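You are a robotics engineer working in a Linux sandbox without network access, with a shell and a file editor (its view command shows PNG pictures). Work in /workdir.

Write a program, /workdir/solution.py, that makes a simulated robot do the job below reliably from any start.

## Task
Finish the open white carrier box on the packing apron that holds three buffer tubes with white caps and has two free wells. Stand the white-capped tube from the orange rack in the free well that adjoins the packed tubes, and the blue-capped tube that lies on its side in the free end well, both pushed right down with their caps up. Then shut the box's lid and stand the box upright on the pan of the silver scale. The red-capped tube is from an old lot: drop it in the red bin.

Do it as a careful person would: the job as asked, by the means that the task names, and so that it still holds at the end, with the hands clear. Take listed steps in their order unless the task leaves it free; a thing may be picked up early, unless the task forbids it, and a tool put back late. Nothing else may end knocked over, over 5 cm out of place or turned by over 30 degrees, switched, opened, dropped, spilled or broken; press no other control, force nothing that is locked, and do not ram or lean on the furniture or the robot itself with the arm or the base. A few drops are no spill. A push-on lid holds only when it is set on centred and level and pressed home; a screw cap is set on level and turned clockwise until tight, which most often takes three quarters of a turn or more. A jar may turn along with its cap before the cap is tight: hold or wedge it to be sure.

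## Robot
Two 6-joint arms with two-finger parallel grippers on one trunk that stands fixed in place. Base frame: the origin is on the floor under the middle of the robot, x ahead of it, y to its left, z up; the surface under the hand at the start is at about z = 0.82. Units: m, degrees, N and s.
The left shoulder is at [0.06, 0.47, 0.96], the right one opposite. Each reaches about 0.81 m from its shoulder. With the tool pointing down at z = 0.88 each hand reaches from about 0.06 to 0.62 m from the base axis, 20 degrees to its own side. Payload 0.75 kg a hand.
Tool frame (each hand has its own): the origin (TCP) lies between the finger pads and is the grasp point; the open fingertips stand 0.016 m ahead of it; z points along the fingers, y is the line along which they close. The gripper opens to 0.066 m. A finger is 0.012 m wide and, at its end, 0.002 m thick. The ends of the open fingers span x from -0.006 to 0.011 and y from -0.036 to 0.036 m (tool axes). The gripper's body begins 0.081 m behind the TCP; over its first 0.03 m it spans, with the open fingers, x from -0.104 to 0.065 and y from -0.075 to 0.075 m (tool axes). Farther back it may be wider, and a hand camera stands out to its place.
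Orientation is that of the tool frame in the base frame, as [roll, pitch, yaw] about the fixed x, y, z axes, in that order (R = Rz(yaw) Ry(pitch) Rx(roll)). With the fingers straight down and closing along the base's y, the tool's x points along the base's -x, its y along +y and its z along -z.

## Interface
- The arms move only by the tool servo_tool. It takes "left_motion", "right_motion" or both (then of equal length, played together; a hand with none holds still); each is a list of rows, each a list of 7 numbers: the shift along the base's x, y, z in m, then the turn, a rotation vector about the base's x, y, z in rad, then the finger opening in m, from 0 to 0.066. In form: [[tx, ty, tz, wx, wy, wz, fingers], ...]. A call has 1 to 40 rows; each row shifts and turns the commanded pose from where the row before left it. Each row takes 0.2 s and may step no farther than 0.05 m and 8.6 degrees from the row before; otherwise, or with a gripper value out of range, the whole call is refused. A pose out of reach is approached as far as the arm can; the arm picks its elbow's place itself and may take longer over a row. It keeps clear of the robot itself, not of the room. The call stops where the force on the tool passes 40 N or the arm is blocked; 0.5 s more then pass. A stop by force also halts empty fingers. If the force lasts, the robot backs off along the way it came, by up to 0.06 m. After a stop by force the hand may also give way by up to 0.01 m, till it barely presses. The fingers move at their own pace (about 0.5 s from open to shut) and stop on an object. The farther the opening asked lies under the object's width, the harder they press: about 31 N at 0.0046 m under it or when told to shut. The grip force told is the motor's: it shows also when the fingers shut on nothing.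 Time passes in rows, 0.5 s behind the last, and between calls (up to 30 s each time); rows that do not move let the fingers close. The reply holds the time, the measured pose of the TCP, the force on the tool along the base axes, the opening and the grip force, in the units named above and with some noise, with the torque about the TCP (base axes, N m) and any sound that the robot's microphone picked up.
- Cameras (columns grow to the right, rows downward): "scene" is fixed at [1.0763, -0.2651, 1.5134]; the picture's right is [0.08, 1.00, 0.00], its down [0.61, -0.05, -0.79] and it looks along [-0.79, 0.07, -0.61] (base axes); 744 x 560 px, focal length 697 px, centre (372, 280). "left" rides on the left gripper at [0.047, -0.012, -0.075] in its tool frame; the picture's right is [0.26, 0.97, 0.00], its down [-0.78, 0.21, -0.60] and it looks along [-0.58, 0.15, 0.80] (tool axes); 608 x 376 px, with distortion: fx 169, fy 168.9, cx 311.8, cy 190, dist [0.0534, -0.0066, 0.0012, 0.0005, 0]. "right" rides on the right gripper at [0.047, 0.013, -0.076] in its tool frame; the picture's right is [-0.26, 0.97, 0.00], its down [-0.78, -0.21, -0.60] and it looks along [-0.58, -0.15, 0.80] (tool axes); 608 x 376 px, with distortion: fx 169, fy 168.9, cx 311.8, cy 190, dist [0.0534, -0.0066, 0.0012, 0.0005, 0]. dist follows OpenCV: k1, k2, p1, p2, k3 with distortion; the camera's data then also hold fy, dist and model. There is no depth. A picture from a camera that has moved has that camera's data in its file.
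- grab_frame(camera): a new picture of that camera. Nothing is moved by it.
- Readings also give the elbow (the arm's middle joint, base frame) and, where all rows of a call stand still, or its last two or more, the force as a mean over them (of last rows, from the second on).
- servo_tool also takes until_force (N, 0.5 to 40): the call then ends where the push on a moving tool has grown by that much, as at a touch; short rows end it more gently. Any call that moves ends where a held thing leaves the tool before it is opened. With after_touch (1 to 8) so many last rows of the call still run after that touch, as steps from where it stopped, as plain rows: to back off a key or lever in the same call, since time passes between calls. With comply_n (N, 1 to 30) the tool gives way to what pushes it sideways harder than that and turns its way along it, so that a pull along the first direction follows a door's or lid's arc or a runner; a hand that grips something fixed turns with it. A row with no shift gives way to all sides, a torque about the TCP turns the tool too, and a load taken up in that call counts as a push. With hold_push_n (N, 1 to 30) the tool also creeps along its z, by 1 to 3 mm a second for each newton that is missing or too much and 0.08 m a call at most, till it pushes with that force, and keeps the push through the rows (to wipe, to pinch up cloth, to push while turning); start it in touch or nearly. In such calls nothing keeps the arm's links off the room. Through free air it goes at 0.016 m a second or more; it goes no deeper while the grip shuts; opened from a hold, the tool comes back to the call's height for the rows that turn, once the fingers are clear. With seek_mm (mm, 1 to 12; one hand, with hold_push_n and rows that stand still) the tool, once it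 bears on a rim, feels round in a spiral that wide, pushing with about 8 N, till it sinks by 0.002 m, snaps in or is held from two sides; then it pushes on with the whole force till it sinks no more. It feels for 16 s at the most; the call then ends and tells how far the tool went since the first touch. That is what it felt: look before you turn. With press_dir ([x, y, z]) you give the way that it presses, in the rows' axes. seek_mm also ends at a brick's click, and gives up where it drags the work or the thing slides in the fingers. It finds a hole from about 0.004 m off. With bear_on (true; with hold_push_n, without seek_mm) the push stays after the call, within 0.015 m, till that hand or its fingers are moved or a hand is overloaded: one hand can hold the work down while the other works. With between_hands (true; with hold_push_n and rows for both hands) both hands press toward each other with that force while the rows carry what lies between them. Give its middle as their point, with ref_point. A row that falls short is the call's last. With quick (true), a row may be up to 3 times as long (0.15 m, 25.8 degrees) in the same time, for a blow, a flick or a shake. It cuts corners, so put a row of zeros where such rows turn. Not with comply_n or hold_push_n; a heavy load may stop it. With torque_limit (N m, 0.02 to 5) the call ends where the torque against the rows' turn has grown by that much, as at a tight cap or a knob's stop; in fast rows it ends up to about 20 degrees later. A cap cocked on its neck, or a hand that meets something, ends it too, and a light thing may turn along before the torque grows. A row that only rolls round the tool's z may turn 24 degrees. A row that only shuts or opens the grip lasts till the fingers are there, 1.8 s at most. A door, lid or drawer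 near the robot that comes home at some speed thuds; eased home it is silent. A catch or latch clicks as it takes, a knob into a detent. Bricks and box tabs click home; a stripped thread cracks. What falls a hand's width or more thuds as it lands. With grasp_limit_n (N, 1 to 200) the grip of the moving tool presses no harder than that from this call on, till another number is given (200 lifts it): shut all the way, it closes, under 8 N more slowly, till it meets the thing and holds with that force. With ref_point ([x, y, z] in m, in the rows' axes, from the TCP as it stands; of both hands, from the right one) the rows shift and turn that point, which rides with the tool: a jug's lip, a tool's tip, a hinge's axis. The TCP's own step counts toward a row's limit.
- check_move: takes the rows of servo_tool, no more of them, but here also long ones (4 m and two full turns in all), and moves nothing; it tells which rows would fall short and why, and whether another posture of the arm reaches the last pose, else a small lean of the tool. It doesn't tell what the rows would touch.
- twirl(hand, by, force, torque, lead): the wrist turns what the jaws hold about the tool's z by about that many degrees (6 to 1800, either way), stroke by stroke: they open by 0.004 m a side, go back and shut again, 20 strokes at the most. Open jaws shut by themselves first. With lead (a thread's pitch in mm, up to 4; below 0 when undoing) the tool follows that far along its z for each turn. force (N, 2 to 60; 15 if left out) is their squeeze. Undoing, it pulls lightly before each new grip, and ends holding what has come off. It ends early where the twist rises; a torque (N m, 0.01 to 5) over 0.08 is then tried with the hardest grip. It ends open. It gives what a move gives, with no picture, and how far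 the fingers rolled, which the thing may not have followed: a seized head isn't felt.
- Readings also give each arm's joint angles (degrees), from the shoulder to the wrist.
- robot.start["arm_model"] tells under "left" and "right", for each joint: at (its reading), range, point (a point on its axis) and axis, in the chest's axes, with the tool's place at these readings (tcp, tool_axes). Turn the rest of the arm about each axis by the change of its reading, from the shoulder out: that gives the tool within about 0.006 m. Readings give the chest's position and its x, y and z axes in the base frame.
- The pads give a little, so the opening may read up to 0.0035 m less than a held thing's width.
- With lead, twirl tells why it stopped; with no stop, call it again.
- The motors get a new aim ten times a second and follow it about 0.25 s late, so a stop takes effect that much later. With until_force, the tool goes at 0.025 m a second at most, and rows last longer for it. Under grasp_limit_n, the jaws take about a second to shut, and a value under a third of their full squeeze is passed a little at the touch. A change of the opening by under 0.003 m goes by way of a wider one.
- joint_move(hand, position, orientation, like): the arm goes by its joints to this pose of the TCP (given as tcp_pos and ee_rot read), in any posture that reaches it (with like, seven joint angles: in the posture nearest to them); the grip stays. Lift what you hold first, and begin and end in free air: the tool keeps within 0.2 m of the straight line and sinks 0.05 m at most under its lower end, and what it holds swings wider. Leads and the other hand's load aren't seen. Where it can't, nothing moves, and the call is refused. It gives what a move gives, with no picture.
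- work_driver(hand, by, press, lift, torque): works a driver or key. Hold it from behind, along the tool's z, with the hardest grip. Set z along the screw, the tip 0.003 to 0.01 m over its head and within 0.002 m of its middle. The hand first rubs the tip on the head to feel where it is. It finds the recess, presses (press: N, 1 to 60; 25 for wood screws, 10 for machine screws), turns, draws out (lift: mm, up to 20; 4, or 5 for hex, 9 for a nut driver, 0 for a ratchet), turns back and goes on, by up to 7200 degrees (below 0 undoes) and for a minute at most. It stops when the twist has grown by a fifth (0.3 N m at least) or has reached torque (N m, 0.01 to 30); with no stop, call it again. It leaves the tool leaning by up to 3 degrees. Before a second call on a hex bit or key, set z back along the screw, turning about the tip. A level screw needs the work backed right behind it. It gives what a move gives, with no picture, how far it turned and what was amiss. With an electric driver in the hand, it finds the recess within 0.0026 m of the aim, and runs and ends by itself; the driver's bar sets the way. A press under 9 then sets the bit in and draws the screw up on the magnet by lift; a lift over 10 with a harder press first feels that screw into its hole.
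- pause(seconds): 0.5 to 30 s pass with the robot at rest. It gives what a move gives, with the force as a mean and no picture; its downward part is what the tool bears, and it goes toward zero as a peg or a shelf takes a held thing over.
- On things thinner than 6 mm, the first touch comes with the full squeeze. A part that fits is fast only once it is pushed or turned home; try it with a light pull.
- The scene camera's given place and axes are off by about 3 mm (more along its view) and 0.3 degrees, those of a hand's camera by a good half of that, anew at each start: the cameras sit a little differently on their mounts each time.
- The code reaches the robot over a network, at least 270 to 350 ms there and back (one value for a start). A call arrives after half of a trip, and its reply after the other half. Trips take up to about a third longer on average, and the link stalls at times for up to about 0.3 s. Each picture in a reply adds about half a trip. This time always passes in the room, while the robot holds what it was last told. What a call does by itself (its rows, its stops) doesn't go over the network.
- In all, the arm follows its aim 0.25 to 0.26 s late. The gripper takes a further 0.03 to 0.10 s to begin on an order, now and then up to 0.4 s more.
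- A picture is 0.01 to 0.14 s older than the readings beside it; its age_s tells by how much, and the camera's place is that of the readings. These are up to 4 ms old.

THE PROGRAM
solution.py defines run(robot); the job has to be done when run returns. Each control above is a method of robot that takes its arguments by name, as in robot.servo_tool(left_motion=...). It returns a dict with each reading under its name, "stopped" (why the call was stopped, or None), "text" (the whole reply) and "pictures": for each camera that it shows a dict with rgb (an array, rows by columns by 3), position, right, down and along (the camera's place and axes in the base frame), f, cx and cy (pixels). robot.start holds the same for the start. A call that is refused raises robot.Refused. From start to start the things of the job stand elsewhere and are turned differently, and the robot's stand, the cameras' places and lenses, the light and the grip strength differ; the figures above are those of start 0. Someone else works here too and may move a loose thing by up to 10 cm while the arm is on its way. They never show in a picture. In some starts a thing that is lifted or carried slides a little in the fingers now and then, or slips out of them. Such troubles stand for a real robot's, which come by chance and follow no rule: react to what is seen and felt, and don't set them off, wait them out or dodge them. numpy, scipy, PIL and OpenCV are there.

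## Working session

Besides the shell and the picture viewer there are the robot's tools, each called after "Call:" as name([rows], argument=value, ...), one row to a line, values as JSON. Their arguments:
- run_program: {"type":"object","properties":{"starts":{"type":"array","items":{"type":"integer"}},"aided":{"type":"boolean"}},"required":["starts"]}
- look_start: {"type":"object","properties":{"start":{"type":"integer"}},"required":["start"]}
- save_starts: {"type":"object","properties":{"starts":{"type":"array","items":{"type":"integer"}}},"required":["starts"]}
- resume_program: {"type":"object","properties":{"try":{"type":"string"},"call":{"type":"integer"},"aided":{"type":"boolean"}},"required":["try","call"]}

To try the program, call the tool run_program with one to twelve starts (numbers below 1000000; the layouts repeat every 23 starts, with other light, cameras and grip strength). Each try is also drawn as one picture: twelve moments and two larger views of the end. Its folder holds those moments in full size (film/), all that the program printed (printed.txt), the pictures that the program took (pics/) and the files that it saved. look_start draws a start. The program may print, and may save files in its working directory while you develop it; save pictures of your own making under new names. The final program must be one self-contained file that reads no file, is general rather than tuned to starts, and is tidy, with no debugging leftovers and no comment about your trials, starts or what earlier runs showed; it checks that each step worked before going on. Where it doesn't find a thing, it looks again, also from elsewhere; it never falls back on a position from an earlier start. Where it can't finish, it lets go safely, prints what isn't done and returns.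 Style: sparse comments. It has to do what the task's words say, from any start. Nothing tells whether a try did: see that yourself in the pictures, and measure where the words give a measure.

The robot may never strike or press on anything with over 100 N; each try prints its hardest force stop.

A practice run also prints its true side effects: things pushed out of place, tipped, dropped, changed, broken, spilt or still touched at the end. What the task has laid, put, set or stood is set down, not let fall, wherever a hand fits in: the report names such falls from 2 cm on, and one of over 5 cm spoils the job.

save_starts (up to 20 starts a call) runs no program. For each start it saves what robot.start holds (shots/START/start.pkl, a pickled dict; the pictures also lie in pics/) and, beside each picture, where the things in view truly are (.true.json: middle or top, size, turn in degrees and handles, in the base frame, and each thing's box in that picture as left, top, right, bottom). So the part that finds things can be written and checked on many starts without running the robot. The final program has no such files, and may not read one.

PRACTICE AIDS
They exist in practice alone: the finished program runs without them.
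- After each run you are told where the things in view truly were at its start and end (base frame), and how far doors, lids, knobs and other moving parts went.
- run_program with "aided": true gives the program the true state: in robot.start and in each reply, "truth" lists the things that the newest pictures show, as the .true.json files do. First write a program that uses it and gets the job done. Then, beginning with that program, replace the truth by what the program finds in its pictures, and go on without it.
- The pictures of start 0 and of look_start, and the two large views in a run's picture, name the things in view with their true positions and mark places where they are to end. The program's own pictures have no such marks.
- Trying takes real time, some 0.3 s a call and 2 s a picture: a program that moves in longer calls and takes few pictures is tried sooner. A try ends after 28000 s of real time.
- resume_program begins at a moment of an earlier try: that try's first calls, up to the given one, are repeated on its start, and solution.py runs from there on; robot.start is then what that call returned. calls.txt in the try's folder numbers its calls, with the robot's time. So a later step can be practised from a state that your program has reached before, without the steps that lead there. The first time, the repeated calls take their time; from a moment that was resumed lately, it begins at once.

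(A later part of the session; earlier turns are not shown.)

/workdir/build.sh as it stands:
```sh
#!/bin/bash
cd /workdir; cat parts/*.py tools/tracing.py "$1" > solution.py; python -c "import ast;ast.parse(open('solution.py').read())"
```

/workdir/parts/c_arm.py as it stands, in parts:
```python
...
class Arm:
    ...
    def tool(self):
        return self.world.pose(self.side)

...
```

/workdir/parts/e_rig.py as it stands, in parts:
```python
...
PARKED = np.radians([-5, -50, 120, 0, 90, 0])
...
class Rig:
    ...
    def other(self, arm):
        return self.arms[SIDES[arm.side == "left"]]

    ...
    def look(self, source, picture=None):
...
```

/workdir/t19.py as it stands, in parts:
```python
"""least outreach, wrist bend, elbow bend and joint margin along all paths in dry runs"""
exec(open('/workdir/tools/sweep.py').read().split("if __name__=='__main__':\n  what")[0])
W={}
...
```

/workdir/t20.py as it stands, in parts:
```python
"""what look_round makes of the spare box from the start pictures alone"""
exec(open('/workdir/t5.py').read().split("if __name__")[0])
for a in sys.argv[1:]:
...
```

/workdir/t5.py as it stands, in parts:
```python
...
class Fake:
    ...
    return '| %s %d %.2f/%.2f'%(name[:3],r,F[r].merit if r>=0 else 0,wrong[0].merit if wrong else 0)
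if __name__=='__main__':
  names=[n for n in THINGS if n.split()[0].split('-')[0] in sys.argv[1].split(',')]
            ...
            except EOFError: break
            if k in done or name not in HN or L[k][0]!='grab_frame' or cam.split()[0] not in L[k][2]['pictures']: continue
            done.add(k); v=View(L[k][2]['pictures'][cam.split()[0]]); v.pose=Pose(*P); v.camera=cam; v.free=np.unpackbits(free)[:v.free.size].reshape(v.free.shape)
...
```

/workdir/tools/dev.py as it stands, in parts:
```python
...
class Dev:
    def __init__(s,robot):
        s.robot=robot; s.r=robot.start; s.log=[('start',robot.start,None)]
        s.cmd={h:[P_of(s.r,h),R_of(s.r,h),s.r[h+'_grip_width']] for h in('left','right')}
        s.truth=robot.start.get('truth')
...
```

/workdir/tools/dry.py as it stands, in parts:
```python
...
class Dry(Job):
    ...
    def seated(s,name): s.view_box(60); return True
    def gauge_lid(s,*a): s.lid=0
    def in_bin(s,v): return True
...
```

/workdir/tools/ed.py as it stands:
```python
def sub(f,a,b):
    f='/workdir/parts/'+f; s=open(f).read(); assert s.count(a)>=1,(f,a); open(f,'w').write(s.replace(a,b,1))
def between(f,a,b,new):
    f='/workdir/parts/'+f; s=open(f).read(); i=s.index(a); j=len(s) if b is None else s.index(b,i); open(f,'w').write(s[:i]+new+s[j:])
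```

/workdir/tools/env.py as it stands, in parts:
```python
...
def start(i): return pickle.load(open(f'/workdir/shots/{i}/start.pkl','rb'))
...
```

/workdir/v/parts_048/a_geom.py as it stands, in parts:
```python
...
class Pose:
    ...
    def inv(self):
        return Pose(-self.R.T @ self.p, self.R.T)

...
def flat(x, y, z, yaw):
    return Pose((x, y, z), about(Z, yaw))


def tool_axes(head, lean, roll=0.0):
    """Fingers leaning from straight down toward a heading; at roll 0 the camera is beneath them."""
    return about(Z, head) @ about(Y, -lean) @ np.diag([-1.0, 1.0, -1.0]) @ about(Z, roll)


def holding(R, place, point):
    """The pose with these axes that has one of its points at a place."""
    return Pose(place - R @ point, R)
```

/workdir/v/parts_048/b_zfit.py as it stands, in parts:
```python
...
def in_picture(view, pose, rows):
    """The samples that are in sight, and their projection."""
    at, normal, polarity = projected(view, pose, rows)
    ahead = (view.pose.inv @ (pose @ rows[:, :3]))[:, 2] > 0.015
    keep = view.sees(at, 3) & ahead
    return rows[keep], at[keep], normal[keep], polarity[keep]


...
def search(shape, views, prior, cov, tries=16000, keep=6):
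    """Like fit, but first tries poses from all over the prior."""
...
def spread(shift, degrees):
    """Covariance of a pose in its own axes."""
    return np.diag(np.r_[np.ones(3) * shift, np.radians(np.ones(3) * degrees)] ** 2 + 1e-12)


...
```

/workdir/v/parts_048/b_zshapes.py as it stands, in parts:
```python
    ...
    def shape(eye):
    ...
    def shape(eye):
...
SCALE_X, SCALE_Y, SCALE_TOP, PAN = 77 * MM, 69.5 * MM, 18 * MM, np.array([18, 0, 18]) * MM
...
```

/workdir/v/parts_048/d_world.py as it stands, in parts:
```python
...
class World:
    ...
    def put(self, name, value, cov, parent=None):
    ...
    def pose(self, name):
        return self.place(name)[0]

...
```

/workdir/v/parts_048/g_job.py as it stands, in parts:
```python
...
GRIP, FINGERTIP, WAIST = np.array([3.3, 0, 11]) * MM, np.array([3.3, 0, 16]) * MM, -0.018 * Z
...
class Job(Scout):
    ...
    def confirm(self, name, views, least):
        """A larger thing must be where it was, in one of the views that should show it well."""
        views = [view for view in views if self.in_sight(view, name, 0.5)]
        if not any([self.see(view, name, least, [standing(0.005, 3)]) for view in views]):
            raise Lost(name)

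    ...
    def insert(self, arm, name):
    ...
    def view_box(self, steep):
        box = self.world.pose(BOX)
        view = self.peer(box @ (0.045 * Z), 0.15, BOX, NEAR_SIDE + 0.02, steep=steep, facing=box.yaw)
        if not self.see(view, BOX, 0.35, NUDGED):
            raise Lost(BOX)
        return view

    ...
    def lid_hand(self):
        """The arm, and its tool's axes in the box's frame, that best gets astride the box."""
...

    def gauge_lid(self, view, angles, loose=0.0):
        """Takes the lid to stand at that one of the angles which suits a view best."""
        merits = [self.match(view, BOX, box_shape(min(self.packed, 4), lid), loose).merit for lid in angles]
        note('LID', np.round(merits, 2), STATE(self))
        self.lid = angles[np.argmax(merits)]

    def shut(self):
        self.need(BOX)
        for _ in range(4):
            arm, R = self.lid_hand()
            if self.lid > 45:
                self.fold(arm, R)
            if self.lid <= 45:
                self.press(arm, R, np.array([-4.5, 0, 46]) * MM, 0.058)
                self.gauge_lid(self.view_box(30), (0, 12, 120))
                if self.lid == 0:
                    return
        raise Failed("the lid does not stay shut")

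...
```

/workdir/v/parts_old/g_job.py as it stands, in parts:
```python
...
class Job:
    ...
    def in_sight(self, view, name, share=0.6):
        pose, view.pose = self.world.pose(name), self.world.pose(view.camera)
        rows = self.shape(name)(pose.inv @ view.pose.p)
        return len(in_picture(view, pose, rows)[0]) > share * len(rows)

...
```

View /workdir/v/bin_a.png

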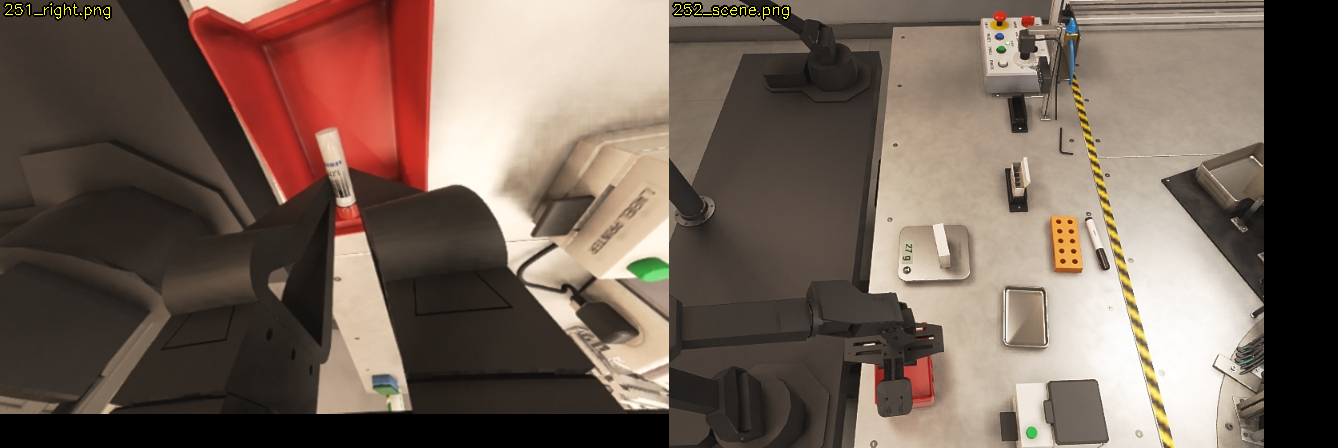

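```bash
cd /workdir && cat > t21.py <<'EOF'
exec(open('/workdir/t5.py').read().split("if __name__")[0])
def share(job,arm,name,rel):
    job.world.put(name,arm.tool@rel.inv,spread(.001,1))
    v=job.look(arm.side,job.robot.start['pictures'][arm.side]); pose=job.world.pose(name)
    rows=job.shape(name)(pose.inv@v.pose.p); return len(in_picture(v,pose,rows)[0])/len(rows)
job=Job(Fake(20))
for side,arm in job.arms.items():
    job.other(arm).q=PARKED.copy()
    job.state[side+'_grip_width']=.01
    for h in (.1,.125):
      print(side,'bin',h,[(hd,l,r,round(share(job,arm,BIN,holding(tool_axes(hd,l,r),h*Z,GRIP)),2)) for hd,l,r in product((90,-90),(0,15),(0,180))])
    job.state[side+'_grip_width']=.022
    for hd,r in product((90,-90),(0,180)):
      print(side,'scale',hd,r,[[round(share(job,arm,SCALE,flat(*(PAN+.012*Z),yaw)@holding(tool_axes(hd,l,r),.032*Z,GRIP)),2) for l in (0,15,25,35,45)] for yaw in (0,20,-20)])
EOF
OMP_NUM_THREADS=1 python t21.py; grep -a -h "see .* \(scale\|bin\)" runs/046*/notes.txt runs/04[1-3]*/notes.txt 2>/dev/null | awk '$2>140' | cut -c1-44 | tr -s ' ' | tr '\n' ';' | cut -c1-1500; grep -n "def forget" -A14 parts/d_world.py; grep -n "class Fit" -A16 parts/b_zfit.py
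```

```text
left bin 0.1 [(90, 0, 0, 0.42), (90, 0, 180, 0.56), (90, 15, 0, 0.48), (90, 15, 180, 0.69), (-90, 0, 0, 0.56), (-90, 0, 180, 0.42), (-90, 15, 0, 0.5), (-90, 15, 180, 0.42)]
left bin 0.125 [(90, 0, 0, 0.48), (90, 0, 180, 0.67), (90, 15, 0, 0.58), (90, 15, 180, 0.69), (-90, 0, 0, 0.67), (-90, 0, 180, 0.48), (-90, 15, 0, 0.58), (-90, 15, 180, 0.42)]
left scale 90 0 [[0.62, 0.63, 0.62, 0.65, 0.76], [0.55, 0.59, 0.62, 0.72, 0.79], [0.62, 0.57, 0.58, 0.62, 0.67]]
left scale 90 180 [[0.54, 0.55, 0.54, 0.51, 0.47], [0.61, 0.64, 0.66, 0.62, 0.59], [0.47, 0.52, 0.46, 0.43, 0.34]]
left scale -90 0 [[0.54, 0.55, 0.59, 0.62, 0.68], [0.61, 0.57, 0.56, 0.57, 0.61], [0.47, 0.44, 0.52, 0.63, 0.77]]
left scale -90 180 [[0.62, 0.64, 0.59, 0.55, 0.52], [0.55, 0.56, 0.52, 0.46, 0.4], [0.62, 0.74, 0.7, 0.66, 0.6]]
right bin 0.1 [(90, 0, 0, 0.42), (90, 0, 180, 0.56), (90, 15, 0, 0.46), (90, 15, 180, 0.69), (-90, 0, 0, 0.56), (-90, 0, 180, 0.42), (-90, 15, 0, 0.5), (-90, 15, 180, 0.42)]
right bin 0.125 [(90, 0, 0, 0.5), (90, 0, 180, 0.69), (90, 15, 0, 0.58), (90, 15, 180, 0.69), (-90, 0, 0, 0.69), (-90, 0, 180, 0.5), (-90, 15, 0, 0.6), (-90, 15, 180, 0.42)]
right scale 90 0 [[0.59, 0.52, 0.5, 0.53, 0.59], [0.57, 0.52, 0.6, 0.63, 0.71], [0.5, 0.48, 0.46, 0.48, 0.52]]
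right scale 90 180 [[0.52, 0.53, 0.48, 0.45, 0.41], [0.59, 0.63, 0.59, 0.54, 0.49], [0.45, 0.47, 0.41, 0.36, 0.34]]
right scale -90 0 [[0.52, 0.53, 0.57, 0.65, 0.76], [0.59, 0.59, 0.62, 0.7, 0.75], [0.45, 0.48, 0.52, 0.62, 0.79]]
right scale -90 180 [[0.59, 0.63, 0.64, 0.59, 0.55], [0.57, 0.59, 0.54, 0.51, 0.47], [0.5, 0.64, 0.73, 0.73, 0.69]]
 see 166 r scale 0.67/0.66 n75 [-0.3 1.5 -0; see 166 s scale 0.67/0.67 n117 [0.2 -0.2 0; see 173 s scale 0.70/0.69 n128 [0.0 -0.1 0; see 177 r scale 0.50/0.50 n97 [0.1 -0.3 -0; see 179 r scale 0.40/0.40 n83 [-0.4 -0.1 0; see 181 r scale 0.47/0.47 n84 [-0.1 -0.2 -; see 189 r bin 0.71/0.69 n29 [-1.7 -1.4 1.9; see 189 s bin 0.52/0.52 n45 [0.1 0.1 -0.0 ; see 193 r bin 0.79/0.77 n31 [-1.1 -0.5 1.4; see 152 r scale 0.52/0.51 n97 [-2.5 0.1 -0; see 152 s scale 0.62/0.62 n117 [-0.1 -0.1 ; see 159 s scale 0.64/0.64 n128 [0.1 -0.2 0; see 163 r scale 0.54/0.54 n96 [0.5 -0.8 -0; see 165 r scale 0.47/0.46 n84 [0.6 0.4 -0.; see 167 r scale 0.43/0.43 n85 [-0.4 -0.3 0; see 175 r bin 0.83/0.83 n31 [0.1 0.2 0.7 0; see 175 s bin 0.58/0.57 n47 [-0.4 0.1 0.1 ; see 179 r bin 0.76/0.76 n34 [0.6 -0.1 0.3 ; see 147 l scale 0.71/0.70 n79 [-0.4 1.8 -0; see 147 s scale 0.73/0.73 n101 [-0.0 -0.0 ; see 154 s scale 0.66/0.66 n128 [0.0 -0.0 -; see 170 r bin 0.80/0.79 n26 [3.0 3.1 3.9 0; see 170 s bin 0.69/0.69 n77 [0.1 -0.0 0.1 ; see 174 r bin 0.82/0.81 n36 [1.1 0.0 1.0 0;
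33:    def forget(self, name):
34-        self.stale.add(name)
35-
36-    def knows(self, name):
37-        return name is None or (name in self.value and name not in self.stale and self.knows(self.parent[name]))
38-
39-    def add_arm(self, arm):
40-        self.arms[arm.side] = arm
41-        for part, size in (("zero", np.radians([1.2, 1, 1, 3, 2.5, 3])), ("slack", SLACK),
42-                           ("sag", np.radians([0.01, 1.5, 1.5, 4, 4, 0.01]))):
43-            self.put((arm.side, part), np.zeros(6), np.diag(size ** 2))
44-        self.put(arm.side, Pose(), spread(0.001, 0.2))
45-
46-    def loosen(self, side, turned):
47-        own, kept = self.slot((side, "slack")), np.exp(-np.abs(turned) / 0.25)
81:class Fit:
82-    def __init__(self, pose, cov, score, seen, cost):
83-        self.pose, self.cov, self.score, self.seen, self.cost = pose, cov, score, seen, cost
84-        self.merit = score - 0.006 * cost
85-
86-
87-def fit(shape, views, prior, cov, begin=None, reaches=(4, 3, 2, 1.5, 1.5)):
88-    """Moves a shape from its prior pose onto the edges in the views."""
89-    pose, known = begin or prior, np.linalg.inv(cov)
90-    for reach in reaches:
91-        J, offsets, weights, seen, glaring = [np.zeros((0, 6))], [[]], [[]], 0.0, 0.0
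92-        for view in views:
93-            rows, at, normal, polarity = in_picture(view, pose, shape(pose.inv @ view.pose.p))
94-            if len(rows):
95-                offset, strength = find_edges(view, rows, at, normal, polarity, reach)
96-                J.append(np.einsum("ni,nij->nj", normal, pixel_jacobian(view, pose, rows[:, :3])))
97-                offsets.append(offset)
```

```bash
cd /workdir && cat > /tmp/e5.py <<'EOF'
import sys; sys.path.insert(0,'/workdir/tools')
from ed import sub
sub('g_job.py','''in one of the views that should show it well."""
        views = [view for view in views if self.in_sight(view, name, 0.5)]
''','''in a view that should show half of it, or else in the first."""
        views = [view for view in views if self.in_sight(view, name, 0.5)] or views[:1]
''')
EOF
python /tmp/e5.py; python - <<'EOF'
import glob,re,numpy as np
lid=[];bins=[];seat=[];holes=[]
for f in sorted(glob.glob('/workdir/runs/0[2-9]*/notes.txt')):
    r=f.split('/')[-2]
    if int(r[:3])<27: continue
    for l in open(f,errors='ignore'):
        if l.startswith('LID'):
            v=[float(x) for x in re.search(r'\[([^]]*)\]',l).group(1).split()]
            if len(v)==3: lid.append((round(v[0]-v[1],2),r))
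        if l.startswith('IN BIN'): bins.append(int(l.split()[2]))
        if l.startswith('SEATED'): w=l.split(); seat.append((float(w[1]),float(w[3]),float(w[5])))
print('lid margins',len(lid),sorted(lid)[:10]); print('bin',sorted(bins)[:8])
S=np.array(seat); W=S[S[:,1]<.15]; B=S[S[:,1]>=.15]; print('white merit',np.sort(W[:,0])[:6],'tint',np.sort(W[:,1])[-3:],'blue tint',np.sort(B[:,1])[:6],'proud',np.sort(S[:,2])[-6:])
EOF
./build.sh exp0.py
```

```text
lid margins 45 [(0.04, '030_start57'), (0.04, '046_start17'), (0.06, '039_start204'), (0.08, '028_start51'), (0.08, '031_start57'), (0.08, '034_start112'), (0.08, '035_start227'), (0.08, '039_start112'), (0.09, '028_start61'), (0.09, '028_start65')]
bin [132, 142, 142, 144, 164, 166, 194, 196]
white merit [0.67 0.72 0.73 0.74 0.74 0.75] tint [0.05 0.06 0.07] blue tint [0.29 0.29 0.29 0.35 0.41 0.41] proud [1.5 1.5 1.5 1.6 1.7 1.9]
```

```bash
cd /workdir && cat > /tmp/e6.py <<'EOF'
import sys; sys.path.insert(0,'/workdir/tools')
from ed import sub
G='g_job.py'
sub(G,'''    def gauge_lid(self, view, angles, loose=0.0):
        """Takes the lid to stand at that one of the angles which suits a view best."""
''','''    def gauge_lid(self, view, angles, loose=0.0, favour=0.0):
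        """Takes the lid to stand at that one of the angles which suits a view best; the first may be favoured."""
''')
sub(G,'''        self.lid = angles[np.argmax(merits)]''','''        merits[0] += favour
        self.lid = angles[np.argmax(merits)]''')
sub(G,'''        for _ in range(4):
            arm, R = self.lid_hand()''','''        for attempt in range(4):
            arm, R = self.lid_hand()''')
sub(G,'self.gauge_lid(self.view_box(30), (0, 12, 120))','self.gauge_lid(self.view_box(30), (0, 12, 120), favour=0.02 * attempt)')
EOF
python /tmp/e6.py; sed -i 's/def gauge_lid(s,\*a)/def gauge_lid(s,*a,**k)/' tools/dry.py; ./build.sh exp0.py
```

```text
(no output)
```

Call:
run_program(starts=[164,165,167,168,169,170,171,172,173,174,175,365])

```text
start 164: the program ran to its end; ended at 447 s after 194 calls; force stops 0; side effects: none; picture: runs/055_start164/film.png
truly, at the start (base frame, m): packed small tube middle [0.636, -0.062, 0.846], turned -90.0 degrees; fourth well of the carrier box in dial pocket 3 top [0.4, 0.115, 0.822], turned -90.0 degrees; loose small tube middle [0.433, -0.023, 0.826], turned 0.0 degrees; last well of the carrier box in dial pocket 3 top [0.4, 0.1, 0.822], turned -90.0 degrees; box lid middle [0.417, 0.13, 0.883], turned to 120.0 degrees (shut 0.0, open 115.0); carrier box middle [0.4, 0.13, 0.845], turned -90.0 degrees; check scale pan top [0.368, -0.13, 0.838], turned -90.0 degrees; red-capped old-lot tube middle [0.53, -0.281, 0.83], turned -101.0 degrees; reject bin middle [0.298, -0.388, 0.855], turned -175.0 degrees; check scale tare button middle [0.292, -0.175, 0.839], slid to -0.0 (shut 0.0, open 0.002); packed small tube middle [0.4, 0.13, 0.845], turned -16.0 degrees; check scale middle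 [0.35, -0.13, 0.829], turned -90.0 degrees; packed small tube middle [0.4, 0.145, 0.845], turned -53.0 degrees; packed small tube middle [0.4, 0.16, 0.845], turned -90.0 degrees; box lid middle [0.567, 0.05, 0.889], turned to 120.0 degrees (shut 0.0, open 115.0); carrier box middle [0.55, 0.05, 0.851], turned -90.0 degrees
truly, at the end (base frame, m): fourth well of the carrier box in dial pocket 3 top [0.37, -0.147, 0.84], turned -81.0 degrees; last well of the carrier box in dial pocket 3 top [0.373, -0.162, 0.84], turned -81.0 degrees; box lid middle [0.366, -0.133, 0.889], turned to -0.0 degrees (shut 0.0, open 115.0); carrier box middle [0.368, -0.132, 0.863], turned -81.0 degrees; check scale pan top [0.368, -0.13, 0.838], turned -90.0 degrees; red-capped old-lot tube middle [0.297, -0.391, 0.83], turned -170.0 degrees; reject bin middle [0.298, -0.388, 0.855], turned -175.0 degrees; print button middle [0.513, -0.515, 0.9], slid to -0.0 (shut 0.0, open 0.004); index button middle [0.546, 0.513, 0.895], slid to -0.0 (shut 0.0, open 0.004); check button middle [0.546, 0.449, 0.895], slid to -0.0 (shut 0.0, open 0.004); reset button middle [0.546, 0.577, 0.895], slid to -0.0 (shut 0.0, open 0.004); check scale tare button middle [0.292, -0.175, 0.839], slid to -0.0 (shut 0.0, open 0.002); emergency stop button middle [0.55, 0.641, 0.916], slid to 0.0 (shut 0.0, open 0.007); printer lid middle [0.591, -0.485, 0.902], turned to -0.0 degrees (shut 0.0, open 105.0); label printer middle [0.551, -0.485, 0.857], turned -90.0 degrees
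truly, parts that move: box lid turns from 0 (shut) to 115 (open) degrees: 120 at the start, 120 to 120 on the way, 120 at the end; check scale tare button slides from 0 (shut) to 2 (open) mm: -0 at the start, -0 to -0 on the way, -0 at the end; box lid turns from 0 (shut) to 115 (open) degrees: 120 at the start, 120 to 120 on the way, 120 at the end; top drawer slides from 0 (shut) to 340 (open) mm: 0 at the start, 0 to 0 on the way, 0 at the end; box lid turns from 0 (shut) to 115 (open) degrees: 120 at the start, -0 to 120.1 on the way, -0 at the end; print button slides from 0 (shut) to 4 (open) mm: -0 at the start, -0 to -0 on the way, -0 at the end; index button slides from 0 (shut) to 4 (open) mm: -0 at the start, -0 to -0 on the way, -0 at the end; check button slides from 0 (shut) to 4 (open) mm: -0 at the start, -0 to -0 on the way, -0 at the end

start 165: the program ran to its end; ended at 458 s after 189 calls; force stops 0; side effects: none; picture: runs/055_start165/film.png
truly, at the start (base frame, m): packed small tube middle [0.636, -0.062, 0.846], turned -90.0 degrees; fourth well of the carrier box in dial pocket 3 top [0.4, 0.115, 0.822], turned -90.0 degrees; loose small tube middle [0.433, -0.023, 0.826], turned 0.0 degrees; last well of the carrier box in dial pocket 3 top [0.4, 0.1, 0.822], turned -90.0 degrees; box lid middle [0.417, 0.13, 0.883], turned to 120.0 degrees (shut 0.0, open 115.0); carrier box middle [0.4, 0.13, 0.845], turned -90.0 degrees; check scale pan top [0.368, -0.13, 0.838], turned -90.0 degrees; red-capped old-lot tube middle [0.53, -0.281, 0.83], turned -101.0 degrees; reject bin middle [0.368, -0.348, 0.855], turned -4.0 degrees; packed small tube middle [0.4, 0.13, 0.845], turned -16.0 degrees; packed small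 tube middle [0.4, 0.145, 0.845], turned -53.0 degrees; packed small tube middle [0.4, 0.16, 0.845], turned -90.0 degrees; shipping carton left flap middle [0.462, -0.919, 0.904], turned to 7.0 degrees (shut -90.0, open 60.0); print button middle [0.513, -0.515, 0.9], slid to -0.0 (shut 0.0, open 0.004); label printer plug middle [0.602, -0.678, 0.872], turned -90.0 degrees; label printer cord middle [0.545, -0.623, 0.831]
truly, at the end (base frame, m): fourth well of the carrier box in dial pocket 3 top [0.372, -0.148, 0.84], turned -80.0 degrees; last well of the carrier box in dial pocket 3 top [0.375, -0.162, 0.84], turned -80.0 degrees; box lid middle [0.368, -0.133, 0.889], turned to -0.0 degrees (shut 0.0, open 115.0); carrier box middle [0.37, -0.133, 0.863], turned -80.0 degrees; check scale pan top [0.368, -0.13, 0.838], turned -90.0 degrees; red-capped old-lot tube middle [0.37, -0.35, 0.83], turned 172.0 degrees; reject bin middle [0.368, -0.348, 0.855], turned -4.0 degrees; print button middle [0.513, -0.515, 0.9], slid to -0.0 (shut 0.0, open 0.004); check button middle [0.546, 0.448, 0.895], slid to -0.0 (shut 0.0, open 0.004); index button middle [0.546, 0.513, 0.895], slid to -0.0 (shut 0.0, open 0.004); reset button middle [0.546, 0.577, 0.895], slid to -0.0 (shut 0.0, open 0.004); emergency stop button middle [0.55, 0.641, 0.916], slid to 0.0 (shut 0.0, open 0.007); check scale tare button middle [0.292, -0.175, 0.839], slid to -0.0 (shut 0.0, open 0.002); label printer middle [0.551, -0.485, 0.857], turned -90.0 degrees; printer lid middle [0.591, -0.485, 0.902], turned to -0.0 degrees (shut 0.0, open 105.0); label printer cord middle [0.545, -0.623, 0.831]
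truly, parts that move: box lid turns from 0 (shut) to 115 (open) degrees: 120 at the start, -0 to 120.1 on the way, -0 at the end; shipping carton left flap turns from -90 (shut) to 60 (open) degrees: 7 at the start, 7 to 7 on the way, 7 at the end; print button slides from 0 (shut) to 4 (open) mm: -0 at the start, -0 to -0 on the way, -0 at the end; shipping carton back flap turns from -90 (shut) to 60 (open) degrees: 4 at the start, 4 to 4 on the way, 4 at the end; check button slides from 0 (shut) to 4 (open) mm: -0 at the start, -0 to -0 on the way, -0 at the end; index button slides from 0 (shut) to 4 (open) mm: -0 at the start, -0 to -0 on the way, -0 at the end; check scale tare button slides from 0 (shut) to 2 (open) mm: -0 at the start, -0 to -0 on the way, -0 at the end; printer lid turns from 0 (shut) to 105 (open) degrees: -0 at the start, -0 to -0 on the way, -0 at the end

start 167: the program ran to its end; ended at 422 s after 183 calls; force stops 0; side effects: none; picture: runs/055_start167/film.png
truly, at the start (base frame, m): packed small tube middle [0.636, -0.062, 0.846], turned -90.0 degrees; fourth well of the carrier box in dial pocket 3 top [0.4, 0.115, 0.822], turned -90.0 degrees; loose small tube middle [0.433, -0.023, 0.826], turned 0.0 degrees; last well of the carrier box in dial pocket 3 top [0.4, 0.1, 0.822], turned -90.0 degrees; box lid middle [0.417, 0.13, 0.883], turned to 120.0 degrees (shut 0.0, open 115.0); carrier box middle [0.4, 0.13, 0.845], turned -90.0 degrees; check scale pan top [0.368, -0.13, 0.838], turned -90.0 degrees; red-capped old-lot tube middle [0.53, -0.281, 0.83], turned -101.0 degrees; reject bin middle [0.301, -0.421, 0.855], turned 95.0 degrees; check scale tare button middle [0.292, -0.175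, 0.839], slid to -0.0 (shut 0.0, open 0.002); check scale middle [0.35, -0.13, 0.829], turned -90.0 degrees; packed small tube middle [0.4, 0.13, 0.845], turned -16.0 degrees; packed small tube middle [0.4, 0.145, 0.845], turned -53.0 degrees; packed small tube middle [0.4, 0.16, 0.845], turned -90.0 degrees; box lid middle [0.567, 0.05, 0.889], turned to 120.0 degrees (shut 0.0, open 115.0); carrier box middle [0.55, 0.05, 0.851], turned -90.0 degrees
truly, at the end (base frame, m): fourth well of the carrier box in dial pocket 3 top [0.37, -0.145, 0.84], turned -80.0 degrees; last well of the carrier box in dial pocket 3 top [0.372, -0.16, 0.84], turned -80.0 degrees; box lid middle [0.365, -0.131, 0.889], turned to -0.0 degrees (shut 0.0, open 115.0); carrier box middle [0.367, -0.13, 0.863], turned -80.0 degrees; check scale pan top [0.368, -0.13, 0.838], turned -90.0 degrees; red-capped old-lot tube middle [0.287, -0.425, 0.83], turned -76.0 degrees; reject bin middle [0.301, -0.421, 0.855], turned 95.0 degrees; print button middle [0.513, -0.515, 0.9], slid to -0.0 (shut 0.0, open 0.004); check button middle [0.546, 0.449, 0.895], slid to -0.0 (shut 0.0, open 0.004); index button middle [0.546, 0.513, 0.895], slid to -0.0 (shut 0.0, open 0.004); reset button middle [0.546, 0.577, 0.895], slid to -0.0 (shut 0.0, open 0.004); emergency stop button middle [0.55, 0.641, 0.916], slid to 0.0 (shut 0.0, open 0.007); check scale tare button middle [0.292, -0.175, 0.839], slid to -0.0 (shut 0.0, open 0.002); printer lid middle [0.591, -0.485, 0.902], turned to -0.0 degrees (shut 0.0, open 105.0); label printer middle [0.551, -0.485, 0.857], turned -90.0 degrees
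truly, parts that move: box lid turns from 0 (shut) to 115 (open) degrees: 120 at the start, 120 to 120.1 on the way, 120.1 at the end; check scale tare button slides from 0 (shut) to 2 (open) mm: -0 at the start, -0 to -0 on the way, -0 at the end; box lid turns from 0 (shut) to 115 (open) degrees: 120 at the start, 120 to 120 on the way, 120 at the end; check button slides from 0 (shut) to 4 (open) mm: -0 at the start, -0 to -0 on the way, -0 at the end; top drawer slides from 0 (shut) to 340 (open) mm: 0 at the start, 0 to 0 on the way, 0 at the end; box lid turns from 0 (shut) to 115 (open) degrees: 120 at the start, -0 to 120.1 on the way, -0 at the end; print button slides from 0 (shut) to 4 (open) mm: -0 at the start, -0 to -0 on the way, -0 at the end; index button slides from 0 (shut) to 4 (open) mm: -0 at the start, -0 to -0 on the way, -0 at the end

start 168: the program ran to its end; ended at 425 s after 180 calls; force stops 0; side effects: none; picture: runs/055_start168/film.png
truly, at the start (base frame, m): packed small tube middle [0.636, -0.062, 0.846], turned -90.0 degrees; fourth well of the carrier box in dial pocket 3 top [0.4, 0.115, 0.822], turned -90.0 degrees; loose small tube middle [0.433, -0.023, 0.826], turned 0.0 degrees; last well of the carrier box in dial pocket 3 top [0.4, 0.1, 0.822], turned -90.0 degrees; box lid middle [0.417, 0.13, 0.883], turned to 120.0 degrees (shut 0.0, open 115.0); carrier box middle [0.4, 0.13, 0.845], turned -90.0 degrees; check scale pan top [0.368, -0.13, 0.838], turned -90.0 degrees; red-capped old-lot tube middle [0.53, -0.281, 0.83], turned -101.0 degrees; reject bin middle [0.273, -0.382, 0.855], turned 59.0 degrees; packed small tube middle [0.4, 0.13, 0.845], turned -16.0 degrees; packed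 small tube middle [0.4, 0.145, 0.845], turned -53.0 degrees; packed small tube middle [0.4, 0.16, 0.845], turned -90.0 degrees; check scale middle [0.35, -0.13, 0.829], turned -90.0 degrees; shipping carton front flap middle [0.414, -0.997, 0.909], turned to 6.0 degrees (shut -90.0, open 60.0); print button middle [0.513, -0.515, 0.9], slid to -0.0 (shut 0.0, open 0.004); box lid middle [0.567, 0.05, 0.889], turned to 120.0 degrees (shut 0.0, open 115.0)
truly, at the end (base frame, m): fourth well of the carrier box in dial pocket 3 top [0.371, -0.146, 0.84], turned -80.0 degrees; last well of the carrier box in dial pocket 3 top [0.374, -0.161, 0.84], turned -80.0 degrees; box lid middle [0.367, -0.132, 0.889], turned to -0.0 degrees (shut 0.0, open 115.0); carrier box middle [0.369, -0.131, 0.863], turned -80.0 degrees; check scale pan top [0.368, -0.13, 0.838], turned -90.0 degrees; red-capped old-lot tube middle [0.271, -0.351, 0.83], turned 66.0 degrees; reject bin middle [0.273, -0.382, 0.855], turned 59.0 degrees; print button middle [0.513, -0.515, 0.9], slid to -0.0 (shut 0.0, open 0.004); index button middle [0.546, 0.513, 0.895], slid to -0.0 (shut 0.0, open 0.004); check button middle [0.546, 0.448, 0.895], slid to -0.0 (shut 0.0, open 0.004); reset button middle [0.546, 0.577, 0.895], slid to -0.0 (shut 0.0, open 0.004); emergency stop button middle [0.55, 0.641, 0.916], slid to 0.0 (shut 0.0, open 0.007); check scale tare button middle [0.292, -0.175, 0.839], slid to -0.0 (shut 0.0, open 0.002); printer lid middle [0.591, -0.485, 0.902], turned to -0.0 degrees (shut 0.0, open 105.0); label printer middle [0.551, -0.485, 0.857], turned -90.0 degrees
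truly, parts that move: box lid turns from 0 (shut) to 115 (open) degrees: 120 at the start, 120 to 120 on the way, 120 at the end; shipping carton front flap turns from -90 (shut) to 60 (open) degrees: 6 at the start, 6 to 6 on the way, 6 at the end; print button slides from 0 (shut) to 4 (open) mm: -0 at the start, -0 to -0 on the way, -0 at the end; box lid turns from 0 (shut) to 115 (open) degrees: 120 at the start, 120 to 120 on the way, 120 at the end; check scale tare button slides from 0 (shut) to 2 (open) mm: -0 at the start, -0 to -0 on the way, -0 at the end; box lid turns from 0 (shut) to 115 (open) degrees: 120 at the start, -0 to 120 on the way, -0 at the end; index button slides from 0 (shut) to 4 (open) mm: -0 at the start, -0 to -0 on the way, -0 at the end; check button slides from 0 (shut) to 4 (open) mm: -0 at the start, -0 to -0 on the way, -0 at the end

start 169: the program ran to its end; ended at 600 s after 218 calls; force stops 0; side effects: none; picture: runs/055_start169/film.png
truly, at the start (base frame, m): packed small tube middle [0.636, -0.112, 0.846], turned -90.0 degrees; fourth well of the carrier box in dial pocket 3 top [0.4, 0.065, 0.822], turned -90.0 degrees; loose small tube middle [0.433, -0.073, 0.826], turned 0.0 degrees; last well of the carrier box in dial pocket 3 top [0.4, 0.05, 0.822], turned -90.0 degrees; box lid middle [0.417, 0.08, 0.883], turned to 120.0 degrees (shut 0.0, open 115.0); carrier box middle [0.4, 0.08, 0.845], turned -90.0 degrees; check scale pan top [0.368, -0.18, 0.838], turned -90.0 degrees; red-capped old-lot tube middle [0.53, -0.331, 0.83], turned -101.0 degrees; reject bin middle [0.283, -0.355, 0.855], turned -67.0 degrees; packed small tube middle [0.4, 0.095, 0.845], turned -53.0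 degrees; packed small tube middle [0.4, 0.11, 0.845], turned -90.0 degrees; packed small tube middle [0.4, 0.08, 0.845], turned -16.0 degrees; check scale tare button middle [0.292, -0.225, 0.839], slid to -0.0 (shut 0.0, open 0.002); check scale middle [0.35, -0.18, 0.829], turned -90.0 degrees; box lid middle [0.567, 0.0, 0.889], turned to 120.0 degrees (shut 0.0, open 115.0); carrier box middle [0.55, 0.0, 0.851], turned -90.0 degrees
truly, at the end (base frame, m): fourth well of the carrier box in dial pocket 3 top [0.403, 0.06, 0.822], turned -90.0 degrees; last well of the carrier box in dial pocket 3 top [0.404, 0.045, 0.822], turned -90.0 degrees; box lid middle [0.401, 0.075, 0.871], turned to -0.0 degrees (shut 0.0, open 115.0); carrier box middle [0.403, 0.075, 0.845], turned -90.0 degrees; check scale pan top [0.368, -0.18, 0.838], turned -90.0 degrees; red-capped old-lot tube middle [0.282, -0.356, 0.83], turned -61.0 degrees; reject bin middle [0.283, -0.355, 0.855], turned -67.0 degrees; print button middle [0.513, -0.565, 0.9], slid to -0.0 (shut 0.0, open 0.004); check scale tare button middle [0.292, -0.225, 0.839], slid to -0.0 (shut 0.0, open 0.002); index button middle [0.546, 0.463, 0.895], slid to -0.0 (shut 0.0, open 0.004); reset button middle [0.546, 0.527, 0.895], slid to -0.0 (shut 0.0, open 0.004); check button middle [0.546, 0.398, 0.895], slid to -0.0 (shut 0.0, open 0.004); emergency stop button middle [0.55, 0.591, 0.916], slid to 0.0 (shut 0.0, open 0.007); label printer middle [0.551, -0.535, 0.857], turned -90.0 degrees; printer lid middle [0.591, -0.535, 0.902], turned to -0.0 degrees (shut 0.0, open 105.0); check scale middle [0.35, -0.18, 0.829], turned -90.0 degrees
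truly, parts that move: box lid turns from 0 (shut) to 115 (open) degrees: 120 at the start, 120 to 120 on the way, 120 at the end; check scale tare button slides from 0 (shut) to 2 (open) mm: -0 at the start, -0 to -0 on the way, -0 at the end; box lid turns from 0 (shut) to 115 (open) degrees: 120 at the start, 120 to 120 on the way, 120 at the end; box lid turns from 0 (shut) to 115 (open) degrees: 120 at the start, -0 to 120.1 on the way, -0 at the end; emergency stop button slides from 0 (shut) to 7 (open) mm: 0 at the start, 0 to 0 on the way, 0 at the end; reset button slides from 0 (shut) to 4 (open) mm: -0 at the start, -0 to -0 on the way, -0 at the end; index button slides from 0 (shut) to 4 (open) mm: -0 at the start, -0 to -0 on the way, -0 at the end; main switch turns from 0 (shut) to 90 (open) degrees: 90 at the start, 90 to 90 on the way, 90 at the end
Not done (the box is nowhere to be seen): stand the box on the scale.

start 170: the program ran to its end; ended at 414 s after 180 calls; force stops 0; side effects: none; picture: runs/055_start170/film.png
truly, at the start (base frame, m): packed small tube middle [0.636, -0.062, 0.846], turned -90.0 degrees; fourth well of the carrier box in dial pocket 3 top [0.4, 0.115, 0.822], turned -90.0 degrees; loose small tube middle [0.433, -0.023, 0.826], turned 0.0 degrees; last well of the carrier box in dial pocket 3 top [0.4, 0.1, 0.822], turned -90.0 degrees; box lid middle [0.417, 0.13, 0.883], turned to 120.0 degrees (shut 0.0, open 115.0); carrier box middle [0.4, 0.13, 0.845], turned -90.0 degrees; check scale pan top [0.368, -0.13, 0.838], turned -90.0 degrees; red-capped old-lot tube middle [0.53, -0.281, 0.83], turned -101.0 degrees; reject bin middle [0.316, -0.396, 0.855], turned -27.0 degrees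; shipping carton left flap middle [0.462, -0.919, 0.904], turned to 7.0 degrees (shut -90.0, open 60.0); packed small tube middle [0.4, 0.13, 0.845], turned -16.0 degrees; packed small tube middle [0.4, 0.145, 0.845], turned -53.0 degrees; packed small tube middle [0.4, 0.16, 0.845], turned -90.0 degrees; shipping carton front flap middle [0.414, -0.997, 0.909], turned to 6.0 degrees (shut -90.0, open 60.0); print button middle [0.513, -0.515, 0.9], slid to -0.0 (shut 0.0, open 0.004); label printer plug middle [0.602, -0.678, 0.872], turned -90.0 degrees
truly, at the end (base frame, m): fourth well of the carrier box in dial pocket 3 top [0.372, -0.144, 0.84], turned -80.0 degrees; last well of the carrier box in dial pocket 3 top [0.374, -0.159, 0.84], turned -80.0 degrees; box lid middle [0.367, -0.13, 0.889], turned to -0.0 degrees (shut 0.0, open 115.0); carrier box middle [0.369, -0.13, 0.863], turned -80.0 degrees; check scale pan top [0.368, -0.13, 0.838], turned -90.0 degrees; red-capped old-lot tube middle [0.291, -0.399, 0.83], turned 160.0 degrees; reject bin middle [0.316, -0.396, 0.855], turned -27.0 degrees; print button middle [0.513, -0.515, 0.9], slid to -0.0 (shut 0.0, open 0.004); check button middle [0.546, 0.448, 0.895], slid to -0.0 (shut 0.0, open 0.004); emergency stop button middle [0.55, 0.641, 0.916], slid to 0.0 (shut 0.0, open 0.007); check scale tare button middle [0.292, -0.175, 0.839], slid to -0.0 (shut 0.0, open 0.002); printer lid middle [0.591, -0.485, 0.902], turned to -0.0 degrees (shut 0.0, open 105.0); label printer middle [0.551, -0.485, 0.857], turned -90.0 degrees
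truly, parts that move: box lid turns from 0 (shut) to 115 (open) degrees: 120 at the start, -0 to 120 on the way, -0 at the end; shipping carton left flap turns from -90 (shut) to 60 (open) degrees: 7 at the start, 7 to 7 on the way, 7 at the end; shipping carton front flap turns from -90 (shut) to 60 (open) degrees: 6 at the start, 6 to 6 on the way, 6 at the end; print button slides from 0 (shut) to 4 (open) mm: -0 at the start, -0 to -0 on the way, -0 at the end; box lid turns from 0 (shut) to 115 (open) degrees: 120 at the start, 120 to 120 on the way, 120 at the end; box lid turns from 0 (shut) to 115 (open) degrees: 120 at the start, 120 to 120 on the way, 120 at the end; check scale tare button slides from 0 (shut) to 2 (open) mm: -0 at the start, -0 to -0 on the way, -0 at the end; check button slides from 0 (shut) to 4 (open) mm: -0 at the start, -0 to -0 on the way, -0 at the end

start 171: the program ran to its end; ended at 432 s after 179 calls; force stops 0; side effects: none; picture: runs/055_start171/film.png
truly, at the start (base frame, m): packed small tube middle [0.636, -0.062, 0.846], turned -90.0 degrees; fourth well of the carrier box in dial pocket 3 top [0.4, 0.115, 0.822], turned -90.0 degrees; loose small tube middle [0.433, -0.023, 0.826], turned 0.0 degrees; last well of the carrier box in dial pocket 3 top [0.4, 0.1, 0.822], turned -90.0 degrees; box lid middle [0.417, 0.13, 0.883], turned to 120.0 degrees (shut 0.0, open 115.0); carrier box middle [0.4, 0.13, 0.845], turned -90.0 degrees; check scale pan top [0.368, -0.13, 0.838], turned -90.0 degrees; red-capped old-lot tube middle [0.53, -0.281, 0.83], turned -101.0 degrees; reject bin middle [0.309, -0.387, 0.855], turned 147.0 degrees; check scale tare button middle [0.292, -0.175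, 0.839], slid to -0.0 (shut 0.0, open 0.002); check scale middle [0.35, -0.13, 0.829], turned -90.0 degrees; packed small tube middle [0.4, 0.13, 0.845], turned -16.0 degrees; packed small tube middle [0.4, 0.145, 0.845], turned -53.0 degrees; packed small tube middle [0.4, 0.16, 0.845], turned -90.0 degrees; box lid middle [0.567, 0.05, 0.889], turned to 120.0 degrees (shut 0.0, open 115.0); carrier box middle [0.55, 0.05, 0.851], turned -90.0 degrees
truly, at the end (base frame, m): fourth well of the carrier box in dial pocket 3 top [0.37, -0.147, 0.84], turned -80.0 degrees; last well of the carrier box in dial pocket 3 top [0.373, -0.162, 0.84], turned -80.0 degrees; box lid middle [0.365, -0.133, 0.889], turned to -0.0 degrees (shut 0.0, open 115.0); carrier box middle [0.368, -0.133, 0.863], turned -80.0 degrees; check scale pan top [0.368, -0.13, 0.838], turned -90.0 degrees; red-capped old-lot tube middle [0.289, -0.389, 0.83], turned 158.0 degrees; reject bin middle [0.309, -0.387, 0.855], turned 147.0 degrees; print button middle [0.513, -0.515, 0.9], slid to -0.0 (shut 0.0, open 0.004); index button middle [0.546, 0.513, 0.895], slid to -0.0 (shut 0.0, open 0.004); check button middle [0.546, 0.448, 0.895], slid to -0.0 (shut 0.0, open 0.004); reset button middle [0.546, 0.577, 0.895], slid to -0.0 (shut 0.0, open 0.004); emergency stop button middle [0.55, 0.641, 0.916], slid to 0.0 (shut 0.0, open 0.007); check scale tare button middle [0.292, -0.175, 0.839], slid to -0.0 (shut 0.0, open 0.002); printer lid middle [0.591, -0.485, 0.902], turned to -0.0 degrees (shut 0.0, open 105.0); label printer middle [0.551, -0.485, 0.857], turned -90.0 degrees; label printer cord middle [0.545, -0.623, 0.831]
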